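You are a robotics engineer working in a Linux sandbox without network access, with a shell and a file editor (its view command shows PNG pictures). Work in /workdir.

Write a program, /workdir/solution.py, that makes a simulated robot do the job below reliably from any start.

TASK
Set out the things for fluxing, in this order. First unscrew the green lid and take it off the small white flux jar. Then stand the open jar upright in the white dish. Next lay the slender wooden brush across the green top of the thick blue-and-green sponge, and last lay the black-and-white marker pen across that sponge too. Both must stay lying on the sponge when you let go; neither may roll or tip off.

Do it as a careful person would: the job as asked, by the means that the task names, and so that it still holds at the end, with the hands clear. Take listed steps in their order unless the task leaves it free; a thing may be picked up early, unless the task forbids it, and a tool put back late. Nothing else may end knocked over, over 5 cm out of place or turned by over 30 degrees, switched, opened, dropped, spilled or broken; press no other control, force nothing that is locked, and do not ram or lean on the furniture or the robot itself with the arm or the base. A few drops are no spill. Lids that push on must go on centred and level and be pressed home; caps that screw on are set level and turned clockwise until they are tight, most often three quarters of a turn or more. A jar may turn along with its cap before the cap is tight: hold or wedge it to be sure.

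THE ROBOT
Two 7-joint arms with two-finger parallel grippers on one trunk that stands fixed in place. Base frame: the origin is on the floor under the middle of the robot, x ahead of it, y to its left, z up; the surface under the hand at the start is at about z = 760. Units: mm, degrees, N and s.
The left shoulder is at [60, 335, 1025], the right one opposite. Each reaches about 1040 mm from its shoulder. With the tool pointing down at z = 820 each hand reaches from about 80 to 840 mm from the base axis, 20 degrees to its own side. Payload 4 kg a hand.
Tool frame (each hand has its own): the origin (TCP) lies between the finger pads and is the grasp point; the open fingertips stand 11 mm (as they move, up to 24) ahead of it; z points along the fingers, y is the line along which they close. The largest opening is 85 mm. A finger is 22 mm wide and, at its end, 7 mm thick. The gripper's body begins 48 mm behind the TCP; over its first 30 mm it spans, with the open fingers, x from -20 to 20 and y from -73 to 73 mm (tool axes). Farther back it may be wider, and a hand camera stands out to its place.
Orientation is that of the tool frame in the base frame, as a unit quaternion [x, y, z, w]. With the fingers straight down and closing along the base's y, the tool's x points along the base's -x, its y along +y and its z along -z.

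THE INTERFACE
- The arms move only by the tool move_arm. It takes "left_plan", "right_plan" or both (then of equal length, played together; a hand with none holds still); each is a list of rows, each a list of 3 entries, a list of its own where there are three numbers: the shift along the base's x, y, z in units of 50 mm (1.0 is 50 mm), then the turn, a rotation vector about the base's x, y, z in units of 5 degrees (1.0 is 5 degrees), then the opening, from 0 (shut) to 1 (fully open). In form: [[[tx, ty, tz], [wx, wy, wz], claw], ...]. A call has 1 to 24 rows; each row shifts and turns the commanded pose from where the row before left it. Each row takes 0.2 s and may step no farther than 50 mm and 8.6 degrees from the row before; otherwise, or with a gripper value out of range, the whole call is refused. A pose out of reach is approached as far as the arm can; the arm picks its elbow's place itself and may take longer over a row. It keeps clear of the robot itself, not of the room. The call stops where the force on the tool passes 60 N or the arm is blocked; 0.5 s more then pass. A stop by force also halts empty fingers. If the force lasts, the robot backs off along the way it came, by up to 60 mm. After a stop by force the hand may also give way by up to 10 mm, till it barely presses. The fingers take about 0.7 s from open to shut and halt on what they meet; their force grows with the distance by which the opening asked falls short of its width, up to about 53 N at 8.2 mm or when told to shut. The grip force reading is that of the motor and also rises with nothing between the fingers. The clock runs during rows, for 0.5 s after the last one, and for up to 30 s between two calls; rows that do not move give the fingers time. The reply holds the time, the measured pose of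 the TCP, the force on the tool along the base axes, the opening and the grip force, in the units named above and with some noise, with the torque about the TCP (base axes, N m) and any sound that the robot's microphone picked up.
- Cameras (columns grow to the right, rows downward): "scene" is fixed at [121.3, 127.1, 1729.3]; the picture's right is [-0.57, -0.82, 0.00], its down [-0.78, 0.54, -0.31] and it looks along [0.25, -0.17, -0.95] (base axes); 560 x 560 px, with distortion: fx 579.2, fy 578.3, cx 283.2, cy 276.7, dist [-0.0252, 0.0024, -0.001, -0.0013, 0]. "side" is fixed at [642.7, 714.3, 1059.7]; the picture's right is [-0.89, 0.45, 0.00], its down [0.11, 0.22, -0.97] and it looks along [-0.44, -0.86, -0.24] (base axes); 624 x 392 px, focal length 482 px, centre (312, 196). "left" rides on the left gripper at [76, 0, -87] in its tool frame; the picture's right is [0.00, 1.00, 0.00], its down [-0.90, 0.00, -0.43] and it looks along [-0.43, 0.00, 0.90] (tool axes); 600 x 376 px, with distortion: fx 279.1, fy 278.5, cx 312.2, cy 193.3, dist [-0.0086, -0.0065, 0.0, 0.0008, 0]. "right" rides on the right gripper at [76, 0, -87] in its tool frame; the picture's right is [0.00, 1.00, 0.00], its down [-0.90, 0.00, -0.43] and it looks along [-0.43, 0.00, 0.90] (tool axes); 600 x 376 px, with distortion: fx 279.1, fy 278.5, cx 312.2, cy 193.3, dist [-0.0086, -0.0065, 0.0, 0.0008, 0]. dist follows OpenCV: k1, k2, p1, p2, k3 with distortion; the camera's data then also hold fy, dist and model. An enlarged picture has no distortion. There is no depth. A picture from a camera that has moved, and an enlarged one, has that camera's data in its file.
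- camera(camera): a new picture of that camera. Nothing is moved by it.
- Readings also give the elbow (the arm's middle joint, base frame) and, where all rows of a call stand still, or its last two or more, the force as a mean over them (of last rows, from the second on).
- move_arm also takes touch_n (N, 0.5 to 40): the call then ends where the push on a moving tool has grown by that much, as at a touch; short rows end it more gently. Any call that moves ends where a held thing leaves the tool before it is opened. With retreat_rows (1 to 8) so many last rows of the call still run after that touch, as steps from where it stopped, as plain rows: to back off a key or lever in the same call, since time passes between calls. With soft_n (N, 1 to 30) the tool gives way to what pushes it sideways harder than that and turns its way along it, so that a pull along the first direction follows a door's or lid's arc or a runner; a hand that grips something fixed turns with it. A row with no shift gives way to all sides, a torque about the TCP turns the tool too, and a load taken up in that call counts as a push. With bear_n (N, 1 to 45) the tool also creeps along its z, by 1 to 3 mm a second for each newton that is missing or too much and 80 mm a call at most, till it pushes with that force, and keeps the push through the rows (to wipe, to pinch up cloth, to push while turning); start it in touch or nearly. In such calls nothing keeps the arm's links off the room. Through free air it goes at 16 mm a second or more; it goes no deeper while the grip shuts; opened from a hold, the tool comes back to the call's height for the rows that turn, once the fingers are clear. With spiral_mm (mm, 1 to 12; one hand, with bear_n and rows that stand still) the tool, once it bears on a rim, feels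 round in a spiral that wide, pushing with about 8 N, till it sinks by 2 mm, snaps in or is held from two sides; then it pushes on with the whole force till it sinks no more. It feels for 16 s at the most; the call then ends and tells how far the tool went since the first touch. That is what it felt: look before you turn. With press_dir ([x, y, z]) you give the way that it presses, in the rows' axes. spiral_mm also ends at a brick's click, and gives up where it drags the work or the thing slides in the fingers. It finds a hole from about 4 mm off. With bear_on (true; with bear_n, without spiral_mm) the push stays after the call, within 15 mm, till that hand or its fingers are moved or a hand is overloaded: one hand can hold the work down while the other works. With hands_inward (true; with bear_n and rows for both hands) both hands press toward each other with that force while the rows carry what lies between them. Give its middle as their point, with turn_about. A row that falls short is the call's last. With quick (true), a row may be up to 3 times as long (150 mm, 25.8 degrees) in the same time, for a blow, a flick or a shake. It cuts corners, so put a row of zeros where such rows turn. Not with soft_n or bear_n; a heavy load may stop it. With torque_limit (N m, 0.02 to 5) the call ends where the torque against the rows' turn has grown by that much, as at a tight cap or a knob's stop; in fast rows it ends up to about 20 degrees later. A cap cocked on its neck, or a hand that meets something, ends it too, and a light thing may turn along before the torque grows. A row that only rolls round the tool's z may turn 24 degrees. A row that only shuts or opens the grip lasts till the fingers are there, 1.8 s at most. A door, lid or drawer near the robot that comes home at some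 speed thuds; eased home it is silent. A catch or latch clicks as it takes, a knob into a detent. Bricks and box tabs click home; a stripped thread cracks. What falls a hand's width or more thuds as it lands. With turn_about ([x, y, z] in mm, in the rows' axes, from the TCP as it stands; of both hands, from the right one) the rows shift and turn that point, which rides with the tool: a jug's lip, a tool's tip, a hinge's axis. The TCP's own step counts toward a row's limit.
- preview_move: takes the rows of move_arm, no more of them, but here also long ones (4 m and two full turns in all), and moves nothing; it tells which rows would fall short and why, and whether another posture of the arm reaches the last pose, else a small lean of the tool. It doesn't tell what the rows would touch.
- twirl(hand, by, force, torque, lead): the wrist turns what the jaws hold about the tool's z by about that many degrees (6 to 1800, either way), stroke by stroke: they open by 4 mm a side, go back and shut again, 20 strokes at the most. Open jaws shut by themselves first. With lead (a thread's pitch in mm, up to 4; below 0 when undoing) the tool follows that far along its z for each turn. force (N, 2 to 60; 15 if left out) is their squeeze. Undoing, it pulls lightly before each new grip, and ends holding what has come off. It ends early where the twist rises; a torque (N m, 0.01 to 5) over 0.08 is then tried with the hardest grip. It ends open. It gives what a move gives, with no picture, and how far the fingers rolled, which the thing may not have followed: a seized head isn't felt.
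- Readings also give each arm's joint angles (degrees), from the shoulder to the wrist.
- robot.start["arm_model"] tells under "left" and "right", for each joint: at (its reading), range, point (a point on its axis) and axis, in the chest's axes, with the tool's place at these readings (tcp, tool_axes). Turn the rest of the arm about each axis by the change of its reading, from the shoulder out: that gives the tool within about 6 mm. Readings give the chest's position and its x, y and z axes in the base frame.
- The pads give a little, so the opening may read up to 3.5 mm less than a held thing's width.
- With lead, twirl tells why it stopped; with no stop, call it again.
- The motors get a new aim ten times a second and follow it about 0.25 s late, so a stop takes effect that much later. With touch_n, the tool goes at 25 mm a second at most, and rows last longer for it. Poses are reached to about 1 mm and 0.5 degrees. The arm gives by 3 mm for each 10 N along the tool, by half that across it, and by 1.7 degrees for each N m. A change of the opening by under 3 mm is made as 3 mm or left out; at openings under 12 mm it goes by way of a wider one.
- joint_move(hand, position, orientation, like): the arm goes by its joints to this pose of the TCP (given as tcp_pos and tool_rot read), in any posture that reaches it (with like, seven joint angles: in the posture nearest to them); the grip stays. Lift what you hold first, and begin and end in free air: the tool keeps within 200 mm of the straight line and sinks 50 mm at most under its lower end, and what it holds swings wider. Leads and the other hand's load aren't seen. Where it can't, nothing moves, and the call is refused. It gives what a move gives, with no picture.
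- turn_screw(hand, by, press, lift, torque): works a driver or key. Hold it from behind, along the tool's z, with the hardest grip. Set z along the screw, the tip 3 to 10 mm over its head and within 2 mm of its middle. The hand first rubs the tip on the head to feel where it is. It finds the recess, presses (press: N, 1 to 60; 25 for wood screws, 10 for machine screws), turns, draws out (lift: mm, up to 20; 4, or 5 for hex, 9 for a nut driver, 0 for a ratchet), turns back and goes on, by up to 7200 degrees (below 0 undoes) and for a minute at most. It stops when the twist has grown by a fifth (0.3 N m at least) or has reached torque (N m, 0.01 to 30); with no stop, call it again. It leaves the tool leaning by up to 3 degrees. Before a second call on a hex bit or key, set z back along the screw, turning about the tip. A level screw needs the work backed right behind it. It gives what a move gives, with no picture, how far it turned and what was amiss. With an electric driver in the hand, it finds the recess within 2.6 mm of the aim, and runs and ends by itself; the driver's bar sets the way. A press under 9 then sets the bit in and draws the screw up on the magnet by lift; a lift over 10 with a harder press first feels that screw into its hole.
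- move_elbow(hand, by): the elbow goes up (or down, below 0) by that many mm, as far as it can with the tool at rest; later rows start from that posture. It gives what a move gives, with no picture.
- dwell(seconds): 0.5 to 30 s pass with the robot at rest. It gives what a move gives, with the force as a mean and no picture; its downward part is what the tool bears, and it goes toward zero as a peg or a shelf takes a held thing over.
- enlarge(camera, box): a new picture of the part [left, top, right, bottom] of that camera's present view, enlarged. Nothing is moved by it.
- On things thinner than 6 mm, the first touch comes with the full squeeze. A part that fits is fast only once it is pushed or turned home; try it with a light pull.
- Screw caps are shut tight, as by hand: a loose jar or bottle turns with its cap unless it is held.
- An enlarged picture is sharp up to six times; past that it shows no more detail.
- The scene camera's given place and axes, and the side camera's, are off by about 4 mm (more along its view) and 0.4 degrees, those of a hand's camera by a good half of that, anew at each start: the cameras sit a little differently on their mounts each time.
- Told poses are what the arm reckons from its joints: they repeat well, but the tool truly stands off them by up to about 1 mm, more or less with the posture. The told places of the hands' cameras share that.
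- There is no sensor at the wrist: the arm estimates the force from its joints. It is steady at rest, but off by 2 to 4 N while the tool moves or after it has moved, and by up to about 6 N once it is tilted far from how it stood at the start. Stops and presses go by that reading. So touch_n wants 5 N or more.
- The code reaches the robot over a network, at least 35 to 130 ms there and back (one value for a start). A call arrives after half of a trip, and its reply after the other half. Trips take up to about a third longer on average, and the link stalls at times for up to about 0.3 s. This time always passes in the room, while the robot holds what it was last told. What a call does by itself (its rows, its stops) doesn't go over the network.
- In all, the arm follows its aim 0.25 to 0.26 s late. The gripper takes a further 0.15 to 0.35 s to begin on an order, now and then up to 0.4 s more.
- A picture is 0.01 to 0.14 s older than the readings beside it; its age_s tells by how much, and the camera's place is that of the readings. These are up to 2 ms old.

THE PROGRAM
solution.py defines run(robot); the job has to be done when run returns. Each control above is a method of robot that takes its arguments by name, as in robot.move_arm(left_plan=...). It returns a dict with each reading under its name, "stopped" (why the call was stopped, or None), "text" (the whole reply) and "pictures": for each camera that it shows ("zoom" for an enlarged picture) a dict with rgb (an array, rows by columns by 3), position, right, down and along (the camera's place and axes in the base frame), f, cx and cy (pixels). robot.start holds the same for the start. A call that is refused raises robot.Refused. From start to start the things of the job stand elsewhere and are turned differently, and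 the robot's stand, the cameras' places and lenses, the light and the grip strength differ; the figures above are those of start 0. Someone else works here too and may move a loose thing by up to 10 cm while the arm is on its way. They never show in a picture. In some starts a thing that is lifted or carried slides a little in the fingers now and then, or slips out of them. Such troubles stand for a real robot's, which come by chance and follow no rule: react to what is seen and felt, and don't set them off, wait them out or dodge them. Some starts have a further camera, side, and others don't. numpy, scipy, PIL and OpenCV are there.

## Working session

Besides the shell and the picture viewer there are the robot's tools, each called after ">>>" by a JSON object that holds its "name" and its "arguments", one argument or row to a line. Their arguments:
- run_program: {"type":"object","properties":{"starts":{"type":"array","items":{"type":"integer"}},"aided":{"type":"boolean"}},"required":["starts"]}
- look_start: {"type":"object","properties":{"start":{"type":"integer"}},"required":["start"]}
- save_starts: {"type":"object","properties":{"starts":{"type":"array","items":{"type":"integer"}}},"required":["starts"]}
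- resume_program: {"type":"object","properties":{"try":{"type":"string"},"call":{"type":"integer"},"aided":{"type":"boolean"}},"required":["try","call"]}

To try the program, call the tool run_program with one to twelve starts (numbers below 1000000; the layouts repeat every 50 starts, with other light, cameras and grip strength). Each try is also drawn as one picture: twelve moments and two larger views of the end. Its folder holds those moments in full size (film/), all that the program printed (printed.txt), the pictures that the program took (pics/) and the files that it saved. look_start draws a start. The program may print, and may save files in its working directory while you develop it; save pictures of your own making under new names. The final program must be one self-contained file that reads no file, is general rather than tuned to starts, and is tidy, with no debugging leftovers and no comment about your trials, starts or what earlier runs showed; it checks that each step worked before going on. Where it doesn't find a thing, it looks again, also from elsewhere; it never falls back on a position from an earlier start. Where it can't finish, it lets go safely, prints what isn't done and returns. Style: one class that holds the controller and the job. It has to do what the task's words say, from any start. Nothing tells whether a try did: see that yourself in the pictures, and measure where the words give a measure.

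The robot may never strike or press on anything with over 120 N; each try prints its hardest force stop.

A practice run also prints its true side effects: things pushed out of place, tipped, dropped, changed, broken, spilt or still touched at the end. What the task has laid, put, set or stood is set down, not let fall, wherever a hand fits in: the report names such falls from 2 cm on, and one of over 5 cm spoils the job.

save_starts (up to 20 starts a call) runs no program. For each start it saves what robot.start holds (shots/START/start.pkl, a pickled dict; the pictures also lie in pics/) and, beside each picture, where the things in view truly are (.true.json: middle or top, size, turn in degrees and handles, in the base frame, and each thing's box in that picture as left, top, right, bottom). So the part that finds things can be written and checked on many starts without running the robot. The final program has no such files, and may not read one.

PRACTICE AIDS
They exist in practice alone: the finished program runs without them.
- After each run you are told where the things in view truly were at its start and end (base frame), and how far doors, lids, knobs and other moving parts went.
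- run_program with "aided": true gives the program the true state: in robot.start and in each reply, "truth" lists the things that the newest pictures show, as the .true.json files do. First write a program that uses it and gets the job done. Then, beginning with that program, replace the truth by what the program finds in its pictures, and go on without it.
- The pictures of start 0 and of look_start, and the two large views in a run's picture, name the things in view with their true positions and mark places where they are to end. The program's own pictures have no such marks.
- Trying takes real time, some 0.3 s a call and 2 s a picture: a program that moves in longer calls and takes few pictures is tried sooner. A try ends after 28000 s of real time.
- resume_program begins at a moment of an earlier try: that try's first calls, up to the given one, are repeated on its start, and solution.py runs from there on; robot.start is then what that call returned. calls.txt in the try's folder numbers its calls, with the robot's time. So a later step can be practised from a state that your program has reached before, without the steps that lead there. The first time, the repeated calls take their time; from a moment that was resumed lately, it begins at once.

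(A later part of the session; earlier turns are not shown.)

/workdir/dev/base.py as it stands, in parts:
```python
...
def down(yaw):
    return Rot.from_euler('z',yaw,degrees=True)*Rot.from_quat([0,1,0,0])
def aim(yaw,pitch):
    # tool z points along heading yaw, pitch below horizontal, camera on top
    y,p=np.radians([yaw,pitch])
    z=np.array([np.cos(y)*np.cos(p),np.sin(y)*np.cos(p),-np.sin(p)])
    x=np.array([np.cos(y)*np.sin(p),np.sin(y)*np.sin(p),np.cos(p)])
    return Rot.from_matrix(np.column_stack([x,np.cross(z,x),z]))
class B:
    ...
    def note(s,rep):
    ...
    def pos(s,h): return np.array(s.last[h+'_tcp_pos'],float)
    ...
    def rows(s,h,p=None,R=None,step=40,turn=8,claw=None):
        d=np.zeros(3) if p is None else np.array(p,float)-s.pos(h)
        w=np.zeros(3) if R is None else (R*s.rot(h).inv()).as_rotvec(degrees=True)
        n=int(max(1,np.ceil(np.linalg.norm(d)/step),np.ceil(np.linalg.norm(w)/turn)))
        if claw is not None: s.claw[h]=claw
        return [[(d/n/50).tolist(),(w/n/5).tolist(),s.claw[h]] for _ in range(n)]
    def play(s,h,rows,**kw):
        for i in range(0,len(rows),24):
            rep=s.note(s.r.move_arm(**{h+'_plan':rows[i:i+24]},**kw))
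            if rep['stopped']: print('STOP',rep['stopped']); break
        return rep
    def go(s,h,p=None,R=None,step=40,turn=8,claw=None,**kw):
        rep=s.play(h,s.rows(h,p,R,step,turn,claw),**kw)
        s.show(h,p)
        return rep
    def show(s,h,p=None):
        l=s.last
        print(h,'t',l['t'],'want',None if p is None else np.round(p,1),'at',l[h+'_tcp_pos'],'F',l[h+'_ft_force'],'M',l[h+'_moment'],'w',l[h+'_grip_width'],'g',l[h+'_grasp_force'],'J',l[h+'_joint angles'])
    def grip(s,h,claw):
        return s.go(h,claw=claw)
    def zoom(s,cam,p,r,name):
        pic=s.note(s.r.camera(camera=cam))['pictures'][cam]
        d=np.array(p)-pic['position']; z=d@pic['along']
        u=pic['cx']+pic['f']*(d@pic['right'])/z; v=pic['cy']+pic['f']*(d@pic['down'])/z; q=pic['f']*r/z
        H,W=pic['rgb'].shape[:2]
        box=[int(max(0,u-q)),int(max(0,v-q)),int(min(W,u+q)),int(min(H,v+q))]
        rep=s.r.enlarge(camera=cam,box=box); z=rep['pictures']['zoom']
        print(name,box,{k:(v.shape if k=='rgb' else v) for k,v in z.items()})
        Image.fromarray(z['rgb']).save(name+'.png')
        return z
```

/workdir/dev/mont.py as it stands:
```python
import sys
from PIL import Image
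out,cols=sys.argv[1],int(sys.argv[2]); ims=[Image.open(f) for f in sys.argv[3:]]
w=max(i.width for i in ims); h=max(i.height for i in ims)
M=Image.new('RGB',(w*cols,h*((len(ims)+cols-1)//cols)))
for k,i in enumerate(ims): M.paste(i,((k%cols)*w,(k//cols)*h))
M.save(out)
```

```bash
cd /workdir/runs/003_start0; grep -A2 -E "^(touch|pitch)" printed.txt | grep -v -E "STOP|--" | cut -c1-130; python3 - <<'E'
import pickle, numpy as np, cv2
from scipy.spatial.transform import Rotation as Rot
from PIL import Image
outs=[]
for f,ax in(('za.pkl',0),('zb.pkl',1)):
    z,p,q=pickle.load(open(f,'rb')); R=Rot.from_quat(q)
    a,b=np.meshgrid(np.arange(-120,120,1/3),np.arange(-220,40,1/3))
    L=np.zeros(a.shape+(3,)); L[...,ax]=a; L[...,2]=b
    d=p+L@R.as_matrix().T-z['position']; w=d@z['along']
    im=cv2.remap(z['rgb'],(z['cx']+z['f']*(d@z['right'])/w).astype('f4'),(z['cy']+z['f']*(d@z['down'])/w).astype('f4'),cv2.INTER_CUBIC)
    im=(255*(im/255.)**0.6).astype('u1')
    for k in range(-120,120,20):
        cv2.line(im,((k+120)*3,0),((k+120)*3,780),(255,0,0),1); cv2.putText(im,str(k),((k+120)*3+2,775),0,0.4,(255,255,0))
    for k in range(-220,40,20):
        cv2.line(im,(0,(k+220)*3),(720,(k+220)*3),(255,0,0),1); cv2.putText(im,str(k),(2,(k+220)*3+12),0,0.4,(255,255,0))
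    outs.append(im)
Image.fromarray(np.hstack(outs)).save('/workdir/pics/a.png')
E
```

```text
touch 85
left t 15.0 want [450 400 765] at [449.9, 399.5, 770.9] F [0.1, -1.1, 2.4] M [0.15, 0.05, 0.02] w 85.2 g 0.7 J [-42.6, 49.3, -49.3
touch 65
left t 19.6 want [450 400 765] at [449.6, 400.0, 777.4] F [0.7, 0.6, 2.9] M [-0.09, 0.28, 0.01] w 65.2 g 0.0 J [-43.1, 48.6, -50.1
touch 56
left t 23.9 want [450 400 765] at [449.7, 400.0, 779.5] F [1.2, -0.7, 2.7] M [0.08, 0.1, 0.12] w 56.4 g 0.1 J [-43.2, 48.3, -50.2,
touch 47
left t 28.0 want [450 400 765] at [450.3, 400.1, 781.2] F [-0.7, 1.2, 1.9] M [-0.25, -0.03, -0.02] w 47.2 g 0.2 J [-43.3, 48.1, -5
touch 35
left t 32.1 want [450 400 765] at [449.7, 400.4, 782.8] F [0.4, 1.3, 1.0] M [-0.27, -0.06, 0.05] w 35.2 g 0.1 J [-43.5, 47.9, -50.
touch 18
left t 36.0 want [450 400 765] at [450.4, 400.0, 784.0] F [2.3, 0.6, 1.8] M [-0.03, 0.28, 0.03] w 18.4 g 0.1 J [-43.5, 47.9, -50.7
touch 7
left t 39.9 want [450 400 765] at [449.7, 400.1, 784.1] F [1.3, -1.7, 2.7] M [0.28, 0.2, 0.05] w 6.8 g 0.0 J [-43.5, 47.8, -50.6, 
pitch 35
left t 49.1 want [450 350 770] at [450.0, 350.1, 779.4] F [0.9, 0.6, 2.4] M [-0.06, -0.05, -0.14] w 62.4 g 0.2 J [-63.4, 71.0, -47
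pitch 30
left t 56.0 want [450 350 770] at [449.9, 349.7, 778.2] F [1.5, -0.6, 4.1] M [0.34, 0.04, -0.41] w 62.4 g 0.0 J [-64.9, 75.1, -48.
pitch 25
left t 63.0 want [450 350 770] at [449.4, 349.1, 777.5] F [0.9, 0.8, 3.0] M [0.18, -0.07, -0.2] w 62.4 g 0.1 J [-66.1, 79.2, -49.2
pitch 20
left t 69.3 want [450 350 770] at [449.8, 349.6, 781.2] F [-1.1, -0.7, 4.1] M [0.36, -0.07, -0.06] w 62.4 g 0.0 J [-67.1, 82.8, -5
pitch 15
left t 75.4 want [450 350 770] at [450.1, 349.7, 789.2] F [2.2, 0.1, 1.5] M [0.08, 0.01, -0.5] w 62.4 g 0.0 J [-67.9, 85.7, -51.1,
```

View /workdir/pics/a.png

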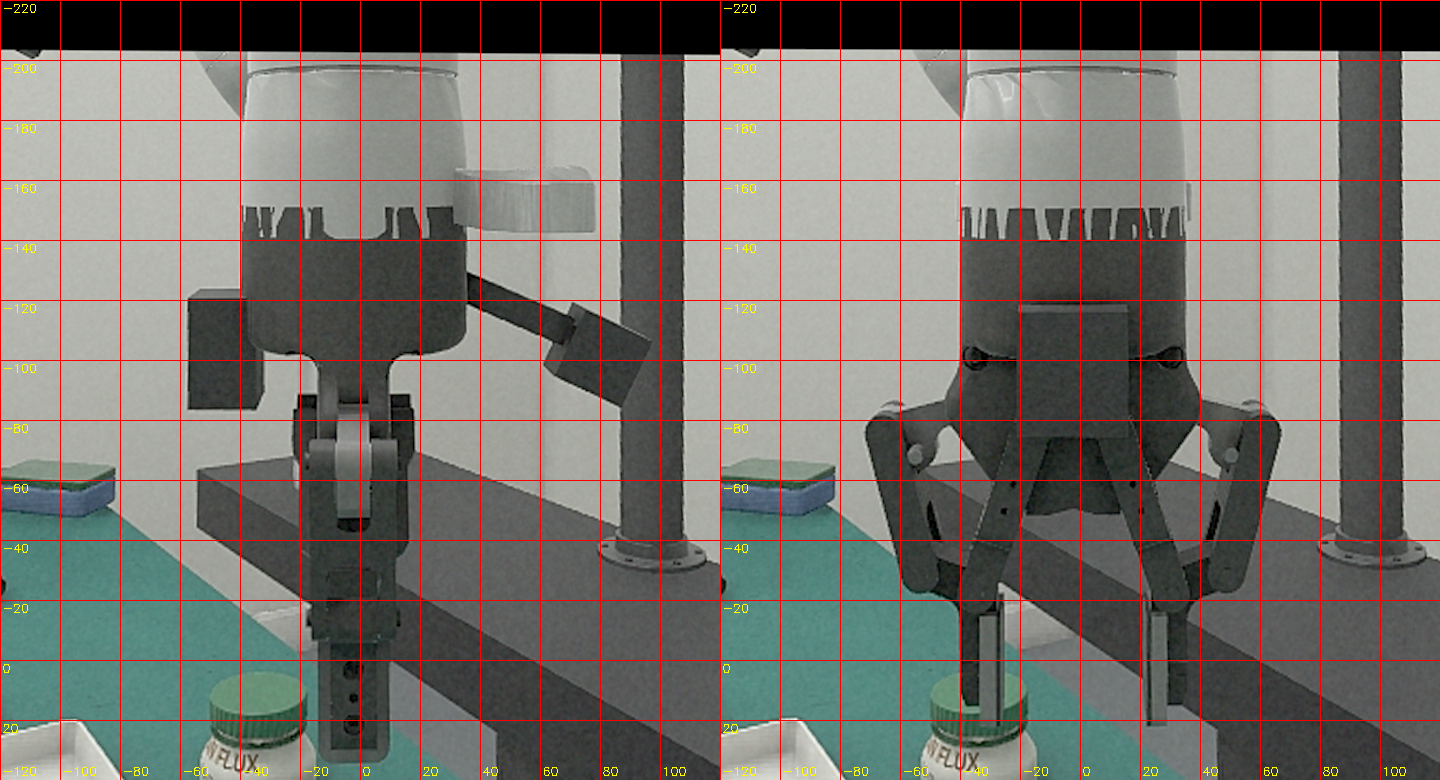

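```bash
cd /workdir && cat > dev/e3.py <<'E'
def lean(yaw,pitch):
    return aim(yaw,pitch)*Rot.from_euler('z',180,degrees=True)
def run(robot):
    b=B(robot)
    jar=np.array([400,200,0.]); hd=-80
    u=np.array([np.cos(np.radians(hd)),np.sin(np.radians(hd)),0])
    p=jar-8*u+[0,0,783]
    b.go('left',p+[0,0,120],aim(hd,21),claw=67/85)
    b.go('left',p+[0,0,50]); robot.camera(camera='left')
    b.go('left',p,aim(hd,21),step=5,touch_n=8)
    b.grip('left',0); robot.camera(camera='left')
    def pose(sw,z=797.):
        R=lean(hd+180+sw,65)
        return jar+[0,0,z]-R.apply([0,0,21.3]),R
    q,R=pose(-40)
    b.go('right',q+[0,0,100]+R.apply([0,0,-60]),R,claw=58/85)
    b.go('right',q+R.apply([0,0,-50]),R)
    robot.camera(camera='right')
    print(robot.preview_move(right_plan=b.rows('right',q,R,step=5))['text'])
    b.go('right',q,R,step=5,touch_n=8)
    robot.camera(camera='right')
    b.zoom('side',[400,200,830],130,'z_a')
    def swing(deg,n,**kw):
        c=jar+[0,0,797]-b.pos('right')
        return b.play('right',[[[0,0,0],[0,0,deg/n/5],b.claw['right']]]*n,turn_about=c.tolist(),**kw)
    c=jar+[0,0,797]-b.pos('right')
    print(robot.preview_move(right_plan=[[[0,0,0],[0,0,1.5],b.claw['right']]]*16)['text'])
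    for k in range(8):
        b.grip('right',0)
        for j in range(4 if k==0 else 1):
            swing(20 if k==0 else 80,5 if k==0 else 12); b.show('right'); b.show('left')
        z=b.pos('right')[2]
        rep=b.go('right',b.pos('right')+[0,0,8],step=2,touch_n=7)
        robot.camera(camera='right'); print(k,b.truth.get('flux jar lid'),b.truth.get('flux jar'))
        b.note(robot.camera(camera='side')); print(k,b.truth.get('flux jar lid'),b.truth.get('flux jar'))
        if not rep['stopped']: break
        b.go('right',[*b.pos('right')[:2],z])
        b.grip('right',58/85)
        swing(-80,11); b.go('right',q,R)
    b.go('right',b.pos('right')+[0,0,30],step=10,touch_n=8)
    b.zoom('side',[400,200,810],60,'z_b'); robot.camera(camera='left'); robot.camera(camera='right')
E
cat dev/base.py dev/e3.py > solution.py
```

```text
(no output)
```

>>> {"name": "run_program", "arguments": {
  "starts": [0],
  "aided": true
}}

```text
start 0: the program ran to its end; ended at 28 s after 28 calls; force stops 0; side effects: flux jar is still touched; flux jar/cap is still touched; picture: runs/004_start0/film.png
truly, at the start (base frame, mm): flux jar middle [400.0, 200.0, 781.0], turned 90.0 degrees; white weighing dish top [520.0, 200.0, 762.0], turned 90.0 degrees; flux brush middle [509.0, 0.0, 766.0], turned 90.0 degrees; bench sponge middle [352.0, -337.0, 776.0]; marker pen middle [476.0, -182.0, 769.0], turned 109.0 degrees; flux jar lid middle [400.0, 200.0, 800.0], turned 90.0 degrees; weighing dish middle [520.0, 200.0, 770.0], turned 90.0 degrees; inspection stamp middle [675.0, -170.0, 788.0], turned 100.0 degrees; clean filter cassette middle [725.0, -300.0, 766.0], turned 90.0 degrees; potentiometer shaft middle [717.0, 133.0, 780.0], turned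 to 150.0 degrees (shut 0.0, open 300.0); potentiometer shaft middle [722.0, 148.0, 780.0], turned to 150.0 degrees (shut 0.0, open 300.0); potentiometer shaft middle [733.0, 160.0, 780.0], turned to 150.0 degrees (shut 0.0, open 300.0); wired potentiometer middle [721.0, 132.0, 769.0], turned 165.0 degrees; wired potentiometer middle [725.0, 147.0, 769.0], turned 158.0 degrees; wired potentiometer middle [736.0, 158.0, 769.0], turned 151.0 degrees; potentiometer shaft middle [748.0, 170.0, 780.0], turned to 150.0 degrees (shut 0.0, open 300.0)
truly, at the end (base frame, mm): flux jar middle [400.0, 200.0, 787.0], turned 89.0 degrees; white weighing dish top [520.0, 200.0, 762.0], turned 90.0 degrees; flux brush middle [509.0, 0.0, 766.0], turned 90.0 degrees; bench sponge middle [352.0, -337.0, 776.0]; marker pen middle [476.0, -182.0, 769.0], turned 109.0 degrees; flux jar lid middle [400.0, 200.0, 807.0], turned 126.0 degrees; weighing dish middle [520.0, 200.0, 770.0], turned 90.0 degrees; potentiometer shaft middle [717.0, 133.0, 780.0], turned to 150.0 degrees (shut 0.0, open 300.0); potentiometer shaft middle [722.0, 148.0, 780.0], turned to 150.0 degrees (shut 0.0, open 300.0); wired potentiometer middle [721.0, 132.0, 769.0], turned 165.0 degrees; wired potentiometer middle [725.0, 147.0, 769.0], turned 158.0 degrees; wired potentiometer middle [736.0, 158.0, 769.0], turned 151.0 degrees; bagged potentiometer middle [738.0, 275.0, 766.0], turned 178.0 degrees; wired potentiometer middle [751.0, 168.0, 769.0], turned 143.0 degrees; bagged potentiometer middle [740.0, 307.0, 769.0], turned 5.0 degrees; lead wire middle [751.0, 125.0, 765.0], turned to -0.1 degrees (shut 0.0, open 100.0)
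truly, parts that move: potentiometer shaft turns from 0 (shut) to 300 (open) degrees: 150 at the start, 150 to 150 on the way, 150 at the end; potentiometer shaft turns from 0 (shut) to 300 (open) degrees: 150 at the start, 150 to 150 on the way, 150 at the end; potentiometer shaft turns from 0 (shut) to 300 (open) degrees: 150 at the start, 150 to 150 on the way, 150 at the end; potentiometer shaft turns from 0 (shut) to 300 (open) degrees: 150 at the start, 150 to 150 on the way, 150 at the end; potentiometer shaft turns from 0 (shut) to 300 (open) degrees: 150 at the start, 150 to 150 on the way, 150 at the end; potentiometer shaft turns from 0 (shut) to 300 (open) degrees: 150 at the start, 150 to 150 on the way, 150 at the end; potentiometer shaft turns from 0 (shut) to 300 (open) degrees: 150 at the start, 150 to 150 on the way, 150 at the end; lead plug turns from 0 (shut) to 100 (open) degrees: -0 at the start, -0 to -0 on the way, -0 at the end
.1, -1.3, 6.8] M [-0.36, 0.31, -0.3] w 46.8 g 52.4 J [17.8, 62.2, -63.1, 92.1, 70.1, 41.4, 156.8]
left t 21.5 want None at [398.8, 208.3, 783.2] F [0.3, 0.0, 2.1] M [0.15, -0.21, 0.15] w 54.8 g 52.2 J [-61.5, 78.0, -42.4, 124.1, -41.2, 26.7, 158.6]
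right t 23.3 want None at [400.0, 190.0, 820.0] F [-1.3, -0.9, 7.9] M [-0.41, 0.35, 0.11] w 46.8 g 51.9 J [13.4, 88.6, -99.5, 86.6, 90.4, 74.3, 175.7]
left t 23.3 want None at [397.5, 208.0, 783.2] F [-1.0, 0.6, 3.4] M [0.39, 0.06, -0.41] w 54.5 g 51.3 J [-60.7, 77.4, -41.7, 123.6, -40.7, 28.0, 157.9]
right t 24.1 want None at [400.1, 190.0, 820.0] F [-1.3, -0.8, 8.0] M [-0.42, 0.32, 0.08] w 46.8 g 51.7 J [13.4, 88.6, -99.5, 86.6, 90.4, 74.3, 175.7]
left t 24.1 want None at [397.7, 208.1, 783.2] F [-0.4, 0.5, 3.4] M [0.37, 0.05, -0.43] w 54.5 g 51.2 J [-60.7, 77.4, -41.7, 123.5, -40.7, 28.0, 157.9]
right t 24.9 want None at [400.3, 190.0, 820.0] F [-1.1, -0.9, 7.8] M [-0.4, 0.31, 0.1] w 46.8 g 52.1 J [13.3, 88.6, -99.5, 86.6, 90.5, 74.2, 175.7]
left t 24.9 want None at [397.8, 208.1, 783.2] F [-0.2, 0.4, 3.2] M [0.34, 0.07, -0.43] w 54.5 g 51.1 J [-60.7, 77.4, -41.7, 123.5, -40.7, 28.0, 157.9]
right t 26.2 want [400.3 190.  828. ] at [401.2, 190.2, 822.1] F [-0.2, -1.2, -4.3] M [-0.13, 0.17, 0.04] w 46.8 g 52.3 J [13.7, 89.3, -100.9, 86.4, 91.5, 75.9, 175.6]
0 {'name': 'flux jar lid', 'centre': [400.0, 200.0, 803.0], 'size': [47.0, 47.0, 12.0], 'yaw': 126.0, 'tilt': 1, 'foot_top_z': [796.0, 809.0]} {'name': 'flux jar', 'centre': [400.0, 200.0, 783.0], 'size': [56.0, 56.0, 43.0], 'yaw': 89.0, 'tilt': 1, 'foot_top_z': [761.0, 805.0]}
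0 {'name': 'flux jar lid', 'centre': [400.0, 200.0, 803.0], 'size': [47.0, 47.0, 12.0], 'yaw': 126.0, 'tilt': 1, 'foot_top_z': [797.0, 810.0]} {'name': 'flux jar', 'centre': [400.0, 200.0, 784.0], 'size': [56.0, 56.0, 43.0], 'yaw': 89.0, 'tilt': 1, 'foot_top_z': [762.0, 806.0]}
STOP stopped in row 2 (right hand): the force on the tool changed by as much as was asked; the commanded pose now lies on the row's line, as far along as the tool got
right t 27.6 want [401.2 190.2 852.1] at [401.4, 190.4, 827.0] F [-0.8, -1.9, -3.9] M [-0.36, 0.07, 0.07] w 46.8 g 51.9 J [14.2, 89.0, -101.7, 85.8, 91.4, 77.1, 175.6]
z_b [251, 230, 346, 324] {'position': array([ 642.7,  714.3, 1059.7]), 'right': array([-0.8913,  0.4533,  0.    ]), 'down': array([ 0.1104,  0.2172, -0.9699]), 'along': array([-0.4397, -0.8645, -0.2436]), 'f': 2010.7, 'cx': 368.3, 'cy': -141.8, 'age_s': 0.067, 'rgb': (392, 624, 3)}
```

```bash
cd /workdir/runs/004_start0; grep -v '^z_' printed.txt | cut -c1-200; ls pics/*.png; python3 /workdir/dev/mont.py /workdir/pics/a.png 3 z_a.png z_b.png $(ls pics/*_left.png pics/*_right.png | grep -v 000_ | head -4)
```

```text
left t 3.6 want [398.6 207.9 903. ] at [398.5, 208.1, 902.3] F [0.9, -0.4, 1.7] M [0.19, -0.05, -0.37] w 67.2 g 0.1 J [-50.4, 49.5, -28.6, 128.1, -59.5, 52.6, 163.0]
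left t 4.5 want [398.6 207.9 833. ] at [398.7, 207.8, 833.4] F [2.7, 1.3, 3.8] M [0.3, 0.02, -0.6] w 67.2 g 0.0 J [-52.8, 63.4, -31.4, 126.1, -57.4, 42.5, 169.0]
left t 7.4 want [398.6 207.9 783. ] at [398.7, 207.8, 782.7] F [0.2, 0.5, 1.9] M [0.05, 0.03, -0.26] w 67.2 g 0.0 J [-61.2, 78.0, -42.1, 123.7, -40.9, 27.4, 158.5]
left t 9.1 want None at [398.7, 207.8, 782.9] F [0.7, 0.5, 1.9] M [0.03, 0.06, -0.28] w 54.8 g 52.2 J [-61.2, 78.0, -42.1, 123.7, -40.9, 27.5, 158.4]
right t 12.9 want [382.8 170.2 970.7] at [384.6, 170.4, 970.8] F [-0.6, -1.0, 1.7] M [-0.09, 0.06, 0.06] w 58.4 g 0.1 J [18.3, 44.7, -68.7, 90.1, 58.9, 54.8, 140.0]
right t 14.8 want [384.9 173.9 861.6] at [383.4, 175.4, 861.8] F [1.7, -1.8, 2.5] M [-0.03, 0.3, 0.08] w 58.4 g 0.0 J [23.7, 50.7, -57.2, 97.7, 71.6, 42.4, 127.6]
every row is in reach
right t 17.5 want [395.5 192.2 816.3] at [395.9, 191.4, 818.0] F [1.6, -2.9, 3.8] M [0.0, 0.17, 0.27] w 58.4 g 0.1 J [25.8, 56.1, -53.9, 95.3, 76.8, 39.8, 125.3]
right hand would fall short: row 6, 7, 8, 9, 10, 11, 12, 13, 14, 15, 16 (row 6: joint 7 at its end (1 is at the shoulder); short by 1.0 mm and 8.0 degrees; another posture of the arm reaches the last 
right t 19.9 want None at [395.2, 191.4, 819.9] F [-0.8, -1.8, 7.4] M [-0.13, 0.39, 0.1] w 46.8 g 51.9 J [25.4, 56.0, -54.2, 95.5, 76.7, 39.4, 125.5]
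right t 21.5 want None at [399.0, 190.5, 820.1] F [-1.1, -1.3, 6.8] M [-0.36, 0.31, -0.3] w 46.8 g 52.4 J [17.8, 62.2, -63.1, 92.1, 70.1, 41.4, 156.8]
left t 21.5 want None at [398.8, 208.3, 783.2] F [0.3, 0.0, 2.1] M [0.15, -0.21, 0.15] w 54.8 g 52.2 J [-61.5, 78.0, -42.4, 124.1, -41.2, 26.7, 158.6]
right t 23.3 want None at [400.0, 190.0, 820.0] F [-1.3, -0.9, 7.9] M [-0.41, 0.35, 0.11] w 46.8 g 51.9 J [13.4, 88.6, -99.5, 86.6, 90.4, 74.3, 175.7]
left t 23.3 want None at [397.5, 208.0, 783.2] F [-1.0, 0.6, 3.4] M [0.39, 0.06, -0.41] w 54.5 g 51.3 J [-60.7, 77.4, -41.7, 123.6, -40.7, 28.0, 157.9]
right t 24.1 want None at [400.1, 190.0, 820.0] F [-1.3, -0.8, 8.0] M [-0.42, 0.32, 0.08] w 46.8 g 51.7 J [13.4, 88.6, -99.5, 86.6, 90.4, 74.3, 175.7]
left t 24.1 want None at [397.7, 208.1, 783.2] F [-0.4, 0.5, 3.4] M [0.37, 0.05, -0.43] w 54.5 g 51.2 J [-60.7, 77.4, -41.7, 123.5, -40.7, 28.0, 157.9]
right t 24.9 want None at [400.3, 190.0, 820.0] F [-1.1, -0.9, 7.8] M [-0.4, 0.31, 0.1] w 46.8 g 52.1 J [13.3, 88.6, -99.5, 86.6, 90.5, 74.2, 175.7]
left t 24.9 want None at [397.8, 208.1, 783.2] F [-0.2, 0.4, 3.2] M [0.34, 0.07, -0.43] w 54.5 g 51.1 J [-60.7, 77.4, -41.7, 123.5, -40.7, 28.0, 157.9]
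right t 26.2 want [400.3 190.  828. ] at [401.2, 190.2, 822.1] F [-0.2, -1.2, -4.3] M [-0.13, 0.17, 0.04] w 46.8 g 52.3 J [13.7, 89.3, -100.9, 86.4, 91.5, 75.9, 175.6]
0 {'name': 'flux jar lid', 'centre': [400.0, 200.0, 803.0], 'size': [47.0, 47.0, 12.0], 'yaw': 126.0, 'tilt': 1, 'foot_top_z': [796.0, 809.0]} {'name': 'flux jar', 'centre': [400.0, 200.0, 783.0], 'si
0 {'name': 'flux jar lid', 'centre': [400.0, 200.0, 803.0], 'size': [47.0, 47.0, 12.0], 'yaw': 126.0, 'tilt': 1, 'foot_top_z': [797.0, 810.0]} {'name': 'flux jar', 'centre': [400.0, 200.0, 784.0], 'si
STOP stopped in row 2 (right hand): the force on the tool changed by as much as was asked; the commanded pose now lies on the row's line, as far along as the tool got
right t 27.6 want [401.2 190.2 852.1] at [401.4, 190.4, 827.0] F [-0.8, -1.9, -3.9] M [-0.36, 0.07, 0.07] w 46.8 g 51.9 J [14.2, 89.0, -101.7, 85.8, 91.4, 77.1, 175.6]
pics/000_left.png
pics/000_right.png
pics/000_scene.png
pics/000_side.png
pics/003_left.png
pics/007_left.png
pics/011_right.png
pics/014_right.png
pics/015_side.png
pics/016_zoom.png
pics/026_right.png
pics/027_side.png
pics/029_side.png
pics/030_zoom.png
pics/031_left.png
pics/032_right.png
```

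View /workdir/pics/a.png

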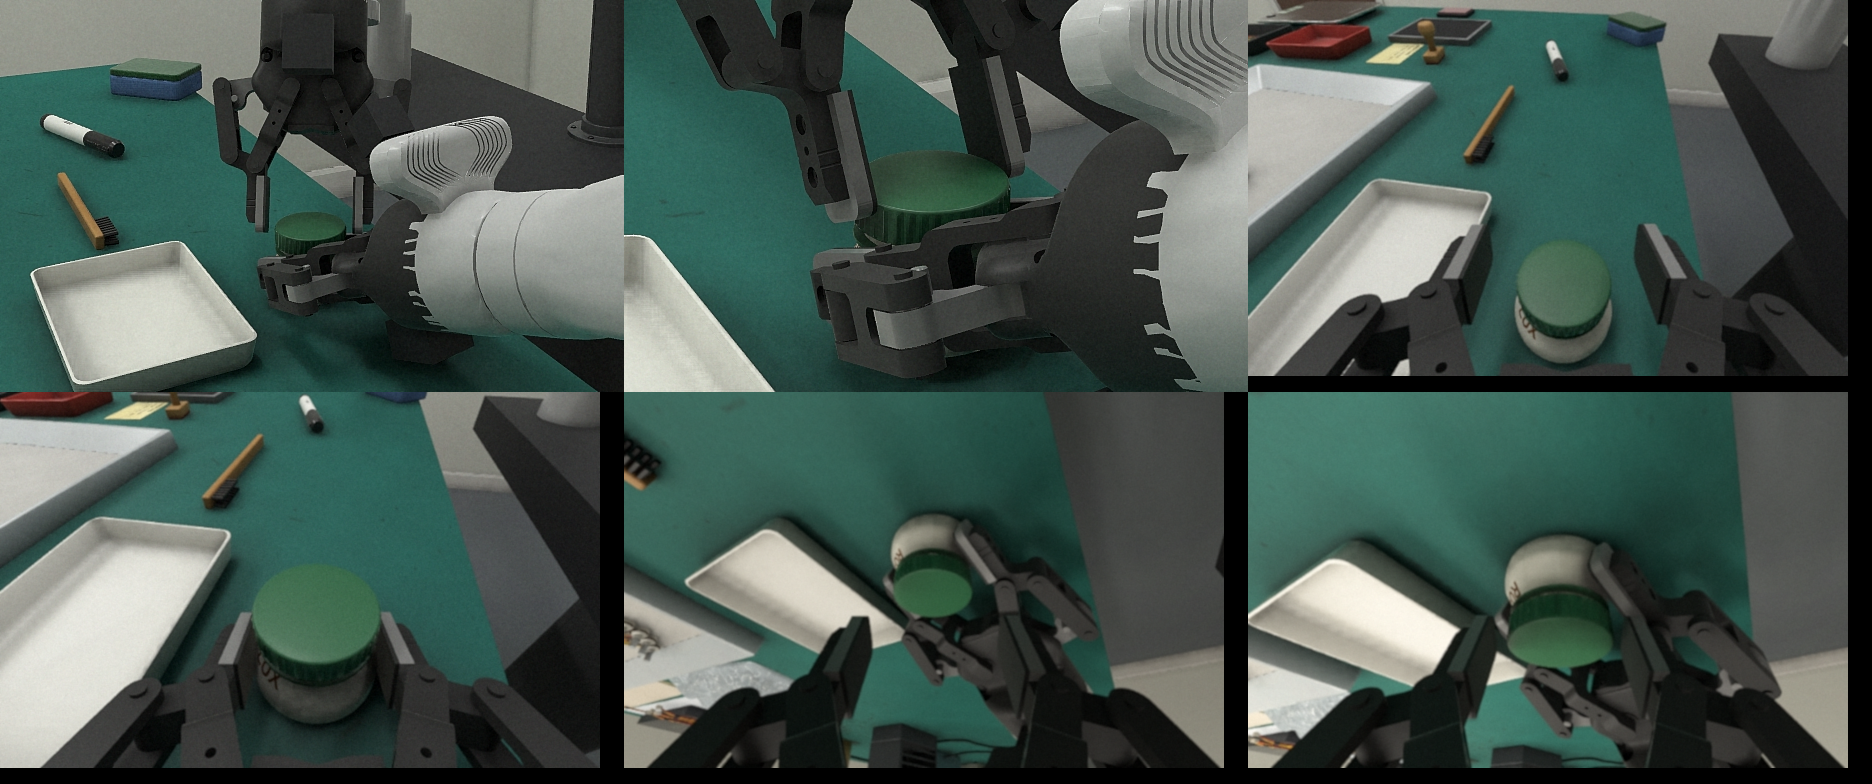

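```bash
cd /workdir && cat > dev/e4.py <<'E'
def run(robot):
    b=B(robot)
    jar=np.array([400,200,0.]); hd=-80
    u=np.array([np.cos(np.radians(hd)),np.sin(np.radians(hd)),0])
    p=jar-11*u+[0,0,779.5]
    b.go('left',p+[0,0,120],aim(hd,23),claw=67/85)
    b.go('left',p+[0,0,15],aim(hd,23),step=15)
    b.go('left',p-[0,0,6],aim(hd,23),step=2,touch_n=6)
    b.go('left',[p[0],p[1],b.pos('left')[2]+2.5])
    b.grip('left',0)
    def pose(sw,z=798.):
        R=aim(hd+180+sw,67)
        return jar+[0,0,z]-R.apply([0,0,21.3]),R
    q,R=pose(-32)
    b.go('right',[400,-50,1000],down(-60))
    b.go('right',q+[0,0,100]+R.apply([0,0,-60]),R,claw=54/85)
    b.go('right',q+R.apply([0,0,-40]),R)
    robot.camera(camera='right')
    b.go('right',q,R,step=5,touch_n=8)
    robot.camera(camera='right')
    b.zoom('side',[400,200,850],130,'z_a')
    def swing(deg,n,**kw):
        c=jar+[0,0,798]-b.pos('right')
        return b.play('right',[[[0,0,0],[0,0,deg/n/5],b.claw['right']]]*n,turn_about=c.tolist(),**kw)
    for k in range(14):
        b.grip('right',0)
        for j in range(8 if k==0 else 1):
            swing(8 if k==0 else 64,4 if k==0 else 10); b.show('right'); b.show('left')
        z=b.pos('right')[2]
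        b.note(robot.camera(camera='right')); print(k,[(b.truth[n]['centre'],b.truth[n]['yaw'],b.truth[n]['tilt']) for n in('flux jar lid','flux jar')])
        if k>=2:
            rep=b.go('right',b.pos('right')+[0,0,4],step=1); b.show('left')
            b.note(robot.camera(camera='right')); print('pulled',[(b.truth[n]['centre'],b.truth[n]['yaw'],b.truth[n]['tilt']) for n in('flux jar lid','flux jar')])
            if b.truth['flux jar'] ['centre'][2]<=781 and b.truth['flux jar lid']['centre'][2]>=805 : break
            b.go('right',b.pos('right')-[0,0,4],step=2)
        b.grip('right',54/85)
        swing(-64,9); b.go('right',q,R)
    b.go('right',b.pos('right')+[0,0,30],step=3,touch_n=8); b.show('left')
    b.zoom('side',[400,200,810],60,'z_b'); robot.camera(camera='left'); robot.camera(camera='right')
E
cat dev/base.py dev/e4.py > solution.py
```

```text
(no output)
```

>>> {"name": "run_program", "arguments": {
  "starts": [0],
  "aided": true
}}

```text
start 0: the program ran to its end; ended at 78 s after 60 calls; force stops 0; side effects: flux jar is still touched; flux jar/cap is still touched; picture: runs/005_start0/film.png
truly, at the start (base frame, mm): flux jar middle [400.0, 200.0, 781.0], turned 90.0 degrees; white weighing dish top [520.0, 200.0, 762.0], turned 90.0 degrees; flux brush middle [509.0, 0.0, 766.0], turned 90.0 degrees; bench sponge middle [352.0, -337.0, 776.0]; marker pen middle [476.0, -182.0, 769.0], turned 109.0 degrees; flux jar lid middle [400.0, 200.0, 800.0], turned 90.0 degrees; weighing dish middle [520.0, 200.0, 770.0], turned 90.0 degrees; inspection stamp middle [675.0, -170.0, 788.0], turned 100.0 degrees; clean filter cassette middle [725.0, -300.0, 766.0], turned 90.0 degrees; potentiometer shaft middle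 [717.0, 133.0, 780.0], turned to 150.0 degrees (shut 0.0, open 300.0); potentiometer shaft middle [722.0, 148.0, 780.0], turned to 150.0 degrees (shut 0.0, open 300.0); potentiometer shaft middle [733.0, 160.0, 780.0], turned to 150.0 degrees (shut 0.0, open 300.0); wired potentiometer middle [721.0, 132.0, 769.0], turned 165.0 degrees; wired potentiometer middle [725.0, 147.0, 769.0], turned 158.0 degrees; wired potentiometer middle [736.0, 158.0, 769.0], turned 151.0 degrees; potentiometer shaft middle [748.0, 170.0, 780.0], turned to 150.0 degrees (shut 0.0, open 300.0)
truly, at the end (base frame, mm): flux jar middle [400.0, 200.0, 781.0], turned 90.0 degrees; white weighing dish top [520.0, 200.0, 762.0], turned 90.0 degrees; flux brush middle [509.0, 0.0, 766.0], turned 90.0 degrees; bench sponge middle [352.0, -337.0, 776.0]; marker pen middle [476.0, -182.0, 769.0], turned 109.0 degrees; flux jar lid middle [400.0, 200.0, 836.0], turned 49.0 degrees; weighing dish middle [520.0, 200.0, 770.0], turned 90.0 degrees; potentiometer shaft middle [717.0, 133.0, 780.0], turned to 150.0 degrees (shut 0.0, open 300.0); potentiometer shaft middle [722.0, 148.0, 780.0], turned to 150.0 degrees (shut 0.0, open 300.0); wired potentiometer middle [721.0, 132.0, 769.0], turned 165.0 degrees; wired potentiometer middle [725.0, 147.0, 769.0], turned 158.0 degrees; wired potentiometer middle [736.0, 158.0, 769.0], turned 151.0 degrees; bagged potentiometer middle [738.0, 275.0, 766.0], turned 178.0 degrees; bagged potentiometer middle [740.0, 307.0, 769.0], turned 5.0 degrees; wired potentiometer middle [751.0, 168.0, 769.0], turned 143.0 degrees; potentiometer shaft middle [755.0, 263.0, 764.0], turned to 150.0 degrees (shut 0.0, open 300.0)
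truly, parts that move: potentiometer shaft turns from 0 (shut) to 300 (open) degrees: 150 at the start, 150 to 150 on the way, 150 at the end; potentiometer shaft turns from 0 (shut) to 300 (open) degrees: 150 at the start, 150 to 150 on the way, 150 at the end; potentiometer shaft turns from 0 (shut) to 300 (open) degrees: 150 at the start, 150 to 150 on the way, 150 at the end; potentiometer shaft turns from 0 (shut) to 300 (open) degrees: 150 at the start, 150 to 150 on the way, 150 at the end; potentiometer shaft turns from 0 (shut) to 300 (open) degrees: 150 at the start, 150 to 150 on the way, 150 at the end; lead wire turns from 0 (shut) to 100 (open) degrees: -0.1 at the start, -0.1 to -0.1 on the way, -0.1 at the end; lead plug turns from 0 (shut) to 100 (open) degrees: -0 at the start, -0 to -0 on the way, -0 at the end; potentiometer shaft turns from 0 (shut) to 300 (open) degrees: 150 at the start, 150 to 150 on the way, 150 at the end
, -43.1, 123.5, -36.5, 25.9, 153.8]
3 [([400.0, 199.0, 803.0], -14.0, 0), ([400.0, 199.0, 781.0], 90.0, 0)]
right t 63.0 want [404.8 193.9 822.3] at [404.6, 193.6, 818.9] F [0.5, -0.3, -5.9] M [-0.05, 0.04, -0.03] w 47.2 g 52.7 J [21.8, 68.3, -60.1, 66.5, 35.7, 61.6, 62.5]
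left t 63.0 want None at [397.4, 210.1, 778.3] F [0.1, -1.0, 5.6] M [-0.14, -0.1, -0.39] w 54.8 g 51.7 J [-61.6, 78.1, -43.2, 123.4, -36.5, 26.1, 153.8]
pulled [([400.0, 199.0, 804.0], -14.0, 0), ([400.0, 199.0, 782.0], 90.0, 0)]
right t 64.0 want [404.6 193.6 814.9] at [405.1, 194.3, 818.5] F [-1.2, -0.1, 0.8] M [-0.34, -0.06, 0.04] w 47.2 g 52.4 J [21.8, 68.4, -60.1, 66.4, 35.7, 61.6, 62.7]
right t 65.3 want None at [405.2, 194.4, 817.4] F [-1.4, 2.2, -0.5] M [-0.43, 0.01, 0.1] w 54.0 g 0.1 J [21.8, 68.5, -60.0, 66.5, 35.7, 61.5, 62.7]
right t 68.4 want [396.9 192.3 817.6] at [396.2, 192.6, 817.9] F [1.7, 0.4, -1.8] M [-0.15, 0.19, 0.15] w 54.0 g 0.0 J [38.9, 46.5, -25.9, 92.9, 33.2, 24.0, -13.8]
right t 70.3 want None at [397.1, 192.6, 818.4] F [0.3, -1.2, 3.2] M [-0.27, -0.09, 0.13] w 46.8 g 52.5 J [38.8, 46.3, -25.6, 93.4, 33.4, 23.1, -14.0]
right t 72.9 want None at [405.0, 193.7, 818.9] F [0.9, -1.3, 4.8] M [-0.12, -0.06, -0.09] w 46.8 g 52.7 J [21.1, 69.1, -61.7, 66.6, 37.1, 61.9, 62.0]
left t 72.9 want None at [397.7, 210.8, 777.8] F [0.8, -0.8, 5.8] M [0.07, 0.01, -0.5] w 54.8 g 50.9 J [-61.5, 78.0, -43.1, 123.4, -36.4, 26.0, 153.8]
4 [([400.0, 199.0, 804.0], 49.0, 0), ([400.0, 200.0, 781.0], 90.0, 0)]
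right t 74.3 want [405.  193.7 822.9] at [404.7, 193.4, 821.6] F [-0.1, 0.3, -0.4] M [-0.23, 0.08, -0.05] w 46.8 g 52.0 J [21.2, 68.8, -61.7, 66.4, 36.9, 62.3, 61.9]
left t 74.3 want None at [397.7, 210.8, 777.8] F [1.1, -1.0, 5.7] M [0.07, 0.0, -0.51] w 54.8 g 51.8 J [-61.5, 78.0, -43.1, 123.4, -36.4, 26.0, 153.8]
pulled [([400.0, 200.0, 807.0], 49.0, 0), ([400.0, 200.0, 781.0], 90.0, 0)]
right t 77.0 want [404.7 193.4 851.6] at [404.8, 194.1, 851.6] F [-1.4, -0.4, -1.5] M [0.07, -0.16, -0.12] w 46.8 g 52.2 J [21.4, 66.5, -62.6, 65.0, 35.3, 65.2, 61.9]
left t 77.0 want None at [397.7, 210.8, 777.8] F [1.1, -1.1, 5.7] M [0.09, 0.01, -0.5] w 54.8 g 51.2 J [-61.5, 78.0, -43.1, 123.4, -36.4, 26.0, 153.7]
z_b [251, 230, 346, 324] {'position': array([ 642.7,  714.3, 1059.7]), 'right': array([-0.8913,  0.4533,  0.    ]), 'down': array([ 0.1104,  0.2172, -0.9699]), 'along': array([-0.4397, -0.8645, -0.2436]), 'f': 2010.7, 'cx': 368.3, 'cy': -141.8, 'age_s': 0.077, 'rgb': (392, 624, 3)}
```

```bash
cd /workdir/runs/005_start0; grep -v '^z_' printed.txt | sed -e 's/want None //' -e 's/ J .*//' | cut -c1-150 | head -62; python3 /workdir/dev/mont.py /workdir/pics/a.png 3 z_a.png z_b.png $(ls pics/*_right.png | grep -v 000_ | head -2) $(ls pics/*_left.png | tail -1)  $(ls pics/*_right.png | tail -1)
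```

```text
left t 3.6 want [398.1 210.8 899.5] at [398.7, 211.2, 900.0] F [1.5, -0.4, 2.0] M [0.25, 0.0, -0.43] w 67.2 g 0.1
left t 5.8 want [398.1 210.8 794.5] at [398.2, 211.1, 793.6] F [1.2, -1.7, 1.1] M [0.14, -0.14, -0.33] w 67.2 g 0.0
left t 8.5 want [398.1 210.8 773.5] at [397.7, 211.3, 776.5] F [0.5, -0.2, 6.2] M [0.04, -0.06, -0.18] w 67.7 g 0.7
left t 9.3 want [398.1 210.8 779. ] at [397.7, 211.3, 776.6] F [0.3, -0.9, 1.9] M [0.09, -0.03, -0.16] w 67.2 g 0.5
left t 11.0 at [397.6, 211.2, 777.8] F [-0.2, -1.3, 5.3] M [0.28, 0.03, -0.36] w 54.8 g 51.5
right t 13.3 want [ 400  -50 1000] at [400.2, -49.2, 999.6] F [-0.6, -0.9, -0.5] M [-0.05, 0.0, -0.05] w 85.2 g 0.1
right t 15.5 want [388.1 170.5 972.8] at [388.8, 170.1, 973.5] F [-1.4, -1.4, 1.9] M [-0.03, -0.1, -0.1] w 54.5 g 0.1
right t 16.7 want [391.  177.8 854.4] at [390.1, 178.9, 854.9] F [-0.3, -0.5, 1.2] M [-0.15, -0.01, -0.01] w 54.5 g 0.0
right t 19.1 want [396.9 192.3 817.6] at [397.8, 191.9, 817.2] F [0.4, -0.3, 2.6] M [-0.23, 0.18, 0.12] w 54.5 g 0.1
right t 21.4 at [396.9, 191.9, 817.3] F [-2.2, 2.3, 1.1] M [-0.22, 0.1, 0.11] w 46.8 g 52.3
right t 22.7 at [399.0, 191.4, 817.6] F [-3.0, 2.6, 1.1] M [-0.26, -0.06, -0.76] w 46.8 g 52.5
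left t 22.7 at [398.9, 210.2, 777.9] F [2.7, -3.5, 4.5] M [0.18, -0.04, 0.32] w 54.8 g 51.9
right t 24.1 at [400.2, 191.4, 817.6] F [-3.0, 1.9, 1.7] M [-0.37, -0.15, -0.5] w 46.8 g 52.1
left t 24.1 at [398.9, 210.4, 777.8] F [2.7, -3.7, 4.9] M [0.18, -0.08, 0.2] w 54.8 g 52.1
right t 25.5 at [401.3, 191.6, 817.8] F [-1.2, 1.7, -1.0] M [-0.18, -0.02, -0.26] w 46.8 g 52.5
left t 25.5 at [398.8, 210.5, 777.8] F [2.9, -3.4, 5.4] M [0.18, -0.12, -0.03] w 54.8 g 51.6
right t 26.8 at [402.3, 191.5, 817.7] F [-1.4, -0.3, 0.9] M [0.01, 0.07, 0.0] w 46.8 g 51.5
left t 26.8 at [398.6, 210.5, 777.8] F [2.3, -2.8, 5.4] M [0.23, -0.09, -0.19] w 54.8 g 52.1
right t 28.2 at [403.2, 191.8, 818.1] F [-2.4, 0.3, 5.1] M [-0.28, -0.18, -0.14] w 46.8 g 52.8
left t 28.2 at [398.6, 210.5, 777.8] F [2.2, -2.7, 5.2] M [0.21, -0.09, -0.21] w 54.8 g 52.2
right t 29.6 at [404.2, 192.3, 818.0] F [-2.4, -1.2, 1.9] M [-0.13, 0.09, -0.11] w 46.8 g 52.2
left t 29.6 at [398.6, 210.6, 777.8] F [2.4, -2.2, 5.3] M [0.17, -0.05, -0.26] w 54.8 g 51.5
right t 31.0 at [405.4, 192.9, 818.2] F [-4.6, -0.2, 4.2] M [-0.41, -0.31, -0.1] w 46.8 g 52.7
left t 31.0 at [398.6, 210.7, 777.8] F [2.3, -2.2, 5.5] M [0.2, -0.08, -0.25] w 54.8 g 51.3
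right t 32.5 at [406.3, 193.8, 818.1] F [-1.8, -0.2, 3.3] M [-0.34, 0.02, 0.0] w 46.8 g 52.1
left t 32.5 at [398.4, 210.7, 777.8] F [2.7, -2.2, 4.7] M [0.08, -0.06, -0.25] w 54.8 g 51.7
0 [([401.0, 200.0, 801.0], 154.0, 0), ([401.0, 200.0, 781.0], 90.0, 0)]
right t 34.2 at [406.5, 193.6, 817.1] F [-0.1, 0.9, -1.3] M [-0.23, 0.02, 0.06] w 53.6 g 0.0
right t 37.3 want [396.9 192.3 817.6] at [397.3, 192.8, 817.3] F [1.8, 0.0, -0.9] M [0.04, 0.23, 0.14] w 53.6 g 0.0
right t 39.0 at [397.0, 192.5, 817.7] F [1.8, -1.2, -0.8] M [-0.04, -0.01, 0.03] w 47.2 g 53.0
right t 41.5 at [405.0, 193.6, 818.6] F [-1.0, -3.0, 0.9] M [0.07, -0.01, -0.19] w 47.2 g 52.2
left t 41.5 at [397.2, 210.6, 777.7] F [0.1, -0.8, 4.6] M [0.03, 0.01, -0.38] w 54.8 g 52.1
1 [([399.0, 200.0, 802.0], -142.0, 0), ([399.0, 200.0, 781.0], 90.0, 0)]
right t 42.8 at [404.9, 193.7, 817.3] F [0.4, -0.6, 1.0] M [-0.24, 0.2, -0.01] w 54.0 g 0.0
right t 46.0 want [396.9 192.3 817.6] at [396.4, 191.4, 816.3] F [1.0, 0.2, 0.0] M [-0.19, 0.25, -0.04] w 54.0 g 0.0
right t 47.6 at [396.4, 191.6, 817.4] F [-0.1, -1.8, -0.6] M [0.16, 0.0, -0.1] w 46.8 g 52.5
right t 50.3 at [405.8, 192.7, 818.0] F [-3.4, 1.9, 3.5] M [-0.25, -0.29, -0.15] w 46.8 g 51.9
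left t 50.3 at [397.6, 210.2, 777.8] F [1.5, -2.2, 4.8] M [0.02, 0.06, -0.39] w 54.8 g 52.3
2 [([400.0, 199.0, 803.0], -79.0, 0), ([400.0, 199.0, 781.0], 90.0, 0)]
right t 51.8 want [405.8 192.7 822. ] at [406.0, 192.5, 818.5] F [-0.6, 1.9, -3.7] M [-0.24, -0.15, -0.06] w 46.8 g 52.2
left t 51.8 at [397.9, 209.9, 778.2] F [2.1, -2.0, 5.8] M [-0.07, 0.04, -0.51] w 54.8 g 51.7
pulled [([400.0, 199.0, 803.0], -79.0, 0), ([400.0, 199.0, 782.0], 90.0, 0)]
right t 52.8 want [406.  192.5 814.5] at [406.2, 193.4, 817.8] F [-2.9, -0.3, 0.1] M [-0.1, -0.17, -0.06] w 46.8 g 52.1
right t 54.0 at [406.2, 193.5, 816.8] F [-0.7, -0.9, 0.6] M [-0.06, -0.15, -0.15] w 53.6 g 0.2
right t 57.3 want [396.9 192.3 817.6] at [397.2, 193.2, 818.4] F [1.9, -1.0, 1.1] M [-0.13, 0.39, 0.13] w 53.6 g 0.1
right t 58.9 at [397.3, 193.0, 817.7] F [1.7, -0.2, 0.8] M [-0.26, 0.35, 0.11] w 47.2 g 52.1
right t 61.5 at [404.8, 193.9, 818.3] F [0.1, -1.3, 1.7] M [-0.02, 0.16, -0.01] w 47.2 g 52.2
left t 61.5 at [397.5, 210.5, 777.8] F [0.3, -1.3, 4.0] M [-0.16, -0.09, -0.37] w 54.8 g 52.3
3 [([400.0, 199.0, 803.0], -14.0, 0), ([400.0, 199.0, 781.0], 90.0, 0)]
right t 63.0 want [404.8 193.9 822.3] at [404.6, 193.6, 818.9] F [0.5, -0.3, -5.9] M [-0.05, 0.04, -0.03] w 47.2 g 52.7
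left t 63.0 at [397.4, 210.1, 778.3] F [0.1, -1.0, 5.6] M [-0.14, -0.1, -0.39] w 54.8 g 51.7
pulled [([400.0, 199.0, 804.0], -14.0, 0), ([400.0, 199.0, 782.0], 90.0, 0)]
right t 64.0 want [404.6 193.6 814.9] at [405.1, 194.3, 818.5] F [-1.2, -0.1, 0.8] M [-0.34, -0.06, 0.04] w 47.2 g 52.4
right t 65.3 at [405.2, 194.4, 817.4] F [-1.4, 2.2, -0.5] M [-0.43, 0.01, 0.1] w 54.0 g 0.1
right t 68.4 want [396.9 192.3 817.6] at [396.2, 192.6, 817.9] F [1.7, 0.4, -1.8] M [-0.15, 0.19, 0.15] w 54.0 g 0.0
right t 70.3 at [397.1, 192.6, 818.4] F [0.3, -1.2, 3.2] M [-0.27, -0.09, 0.13] w 46.8 g 52.5
right t 72.9 at [405.0, 193.7, 818.9] F [0.9, -1.3, 4.8] M [-0.12, -0.06, -0.09] w 46.8 g 52.7
left t 72.9 at [397.7, 210.8, 777.8] F [0.8, -0.8, 5.8] M [0.07, 0.01, -0.5] w 54.8 g 50.9
4 [([400.0, 199.0, 804.0], 49.0, 0), ([400.0, 200.0, 781.0], 90.0, 0)]
right t 74.3 want [405.  193.7 822.9] at [404.7, 193.4, 821.6] F [-0.1, 0.3, -0.4] M [-0.23, 0.08, -0.05] w 46.8 g 52.0
left t 74.3 at [397.7, 210.8, 777.8] F [1.1, -1.0, 5.7] M [0.07, 0.0, -0.51] w 54.8 g 51.8
pulled [([400.0, 200.0, 807.0], 49.0, 0), ([400.0, 200.0, 781.0], 90.0, 0)]
```

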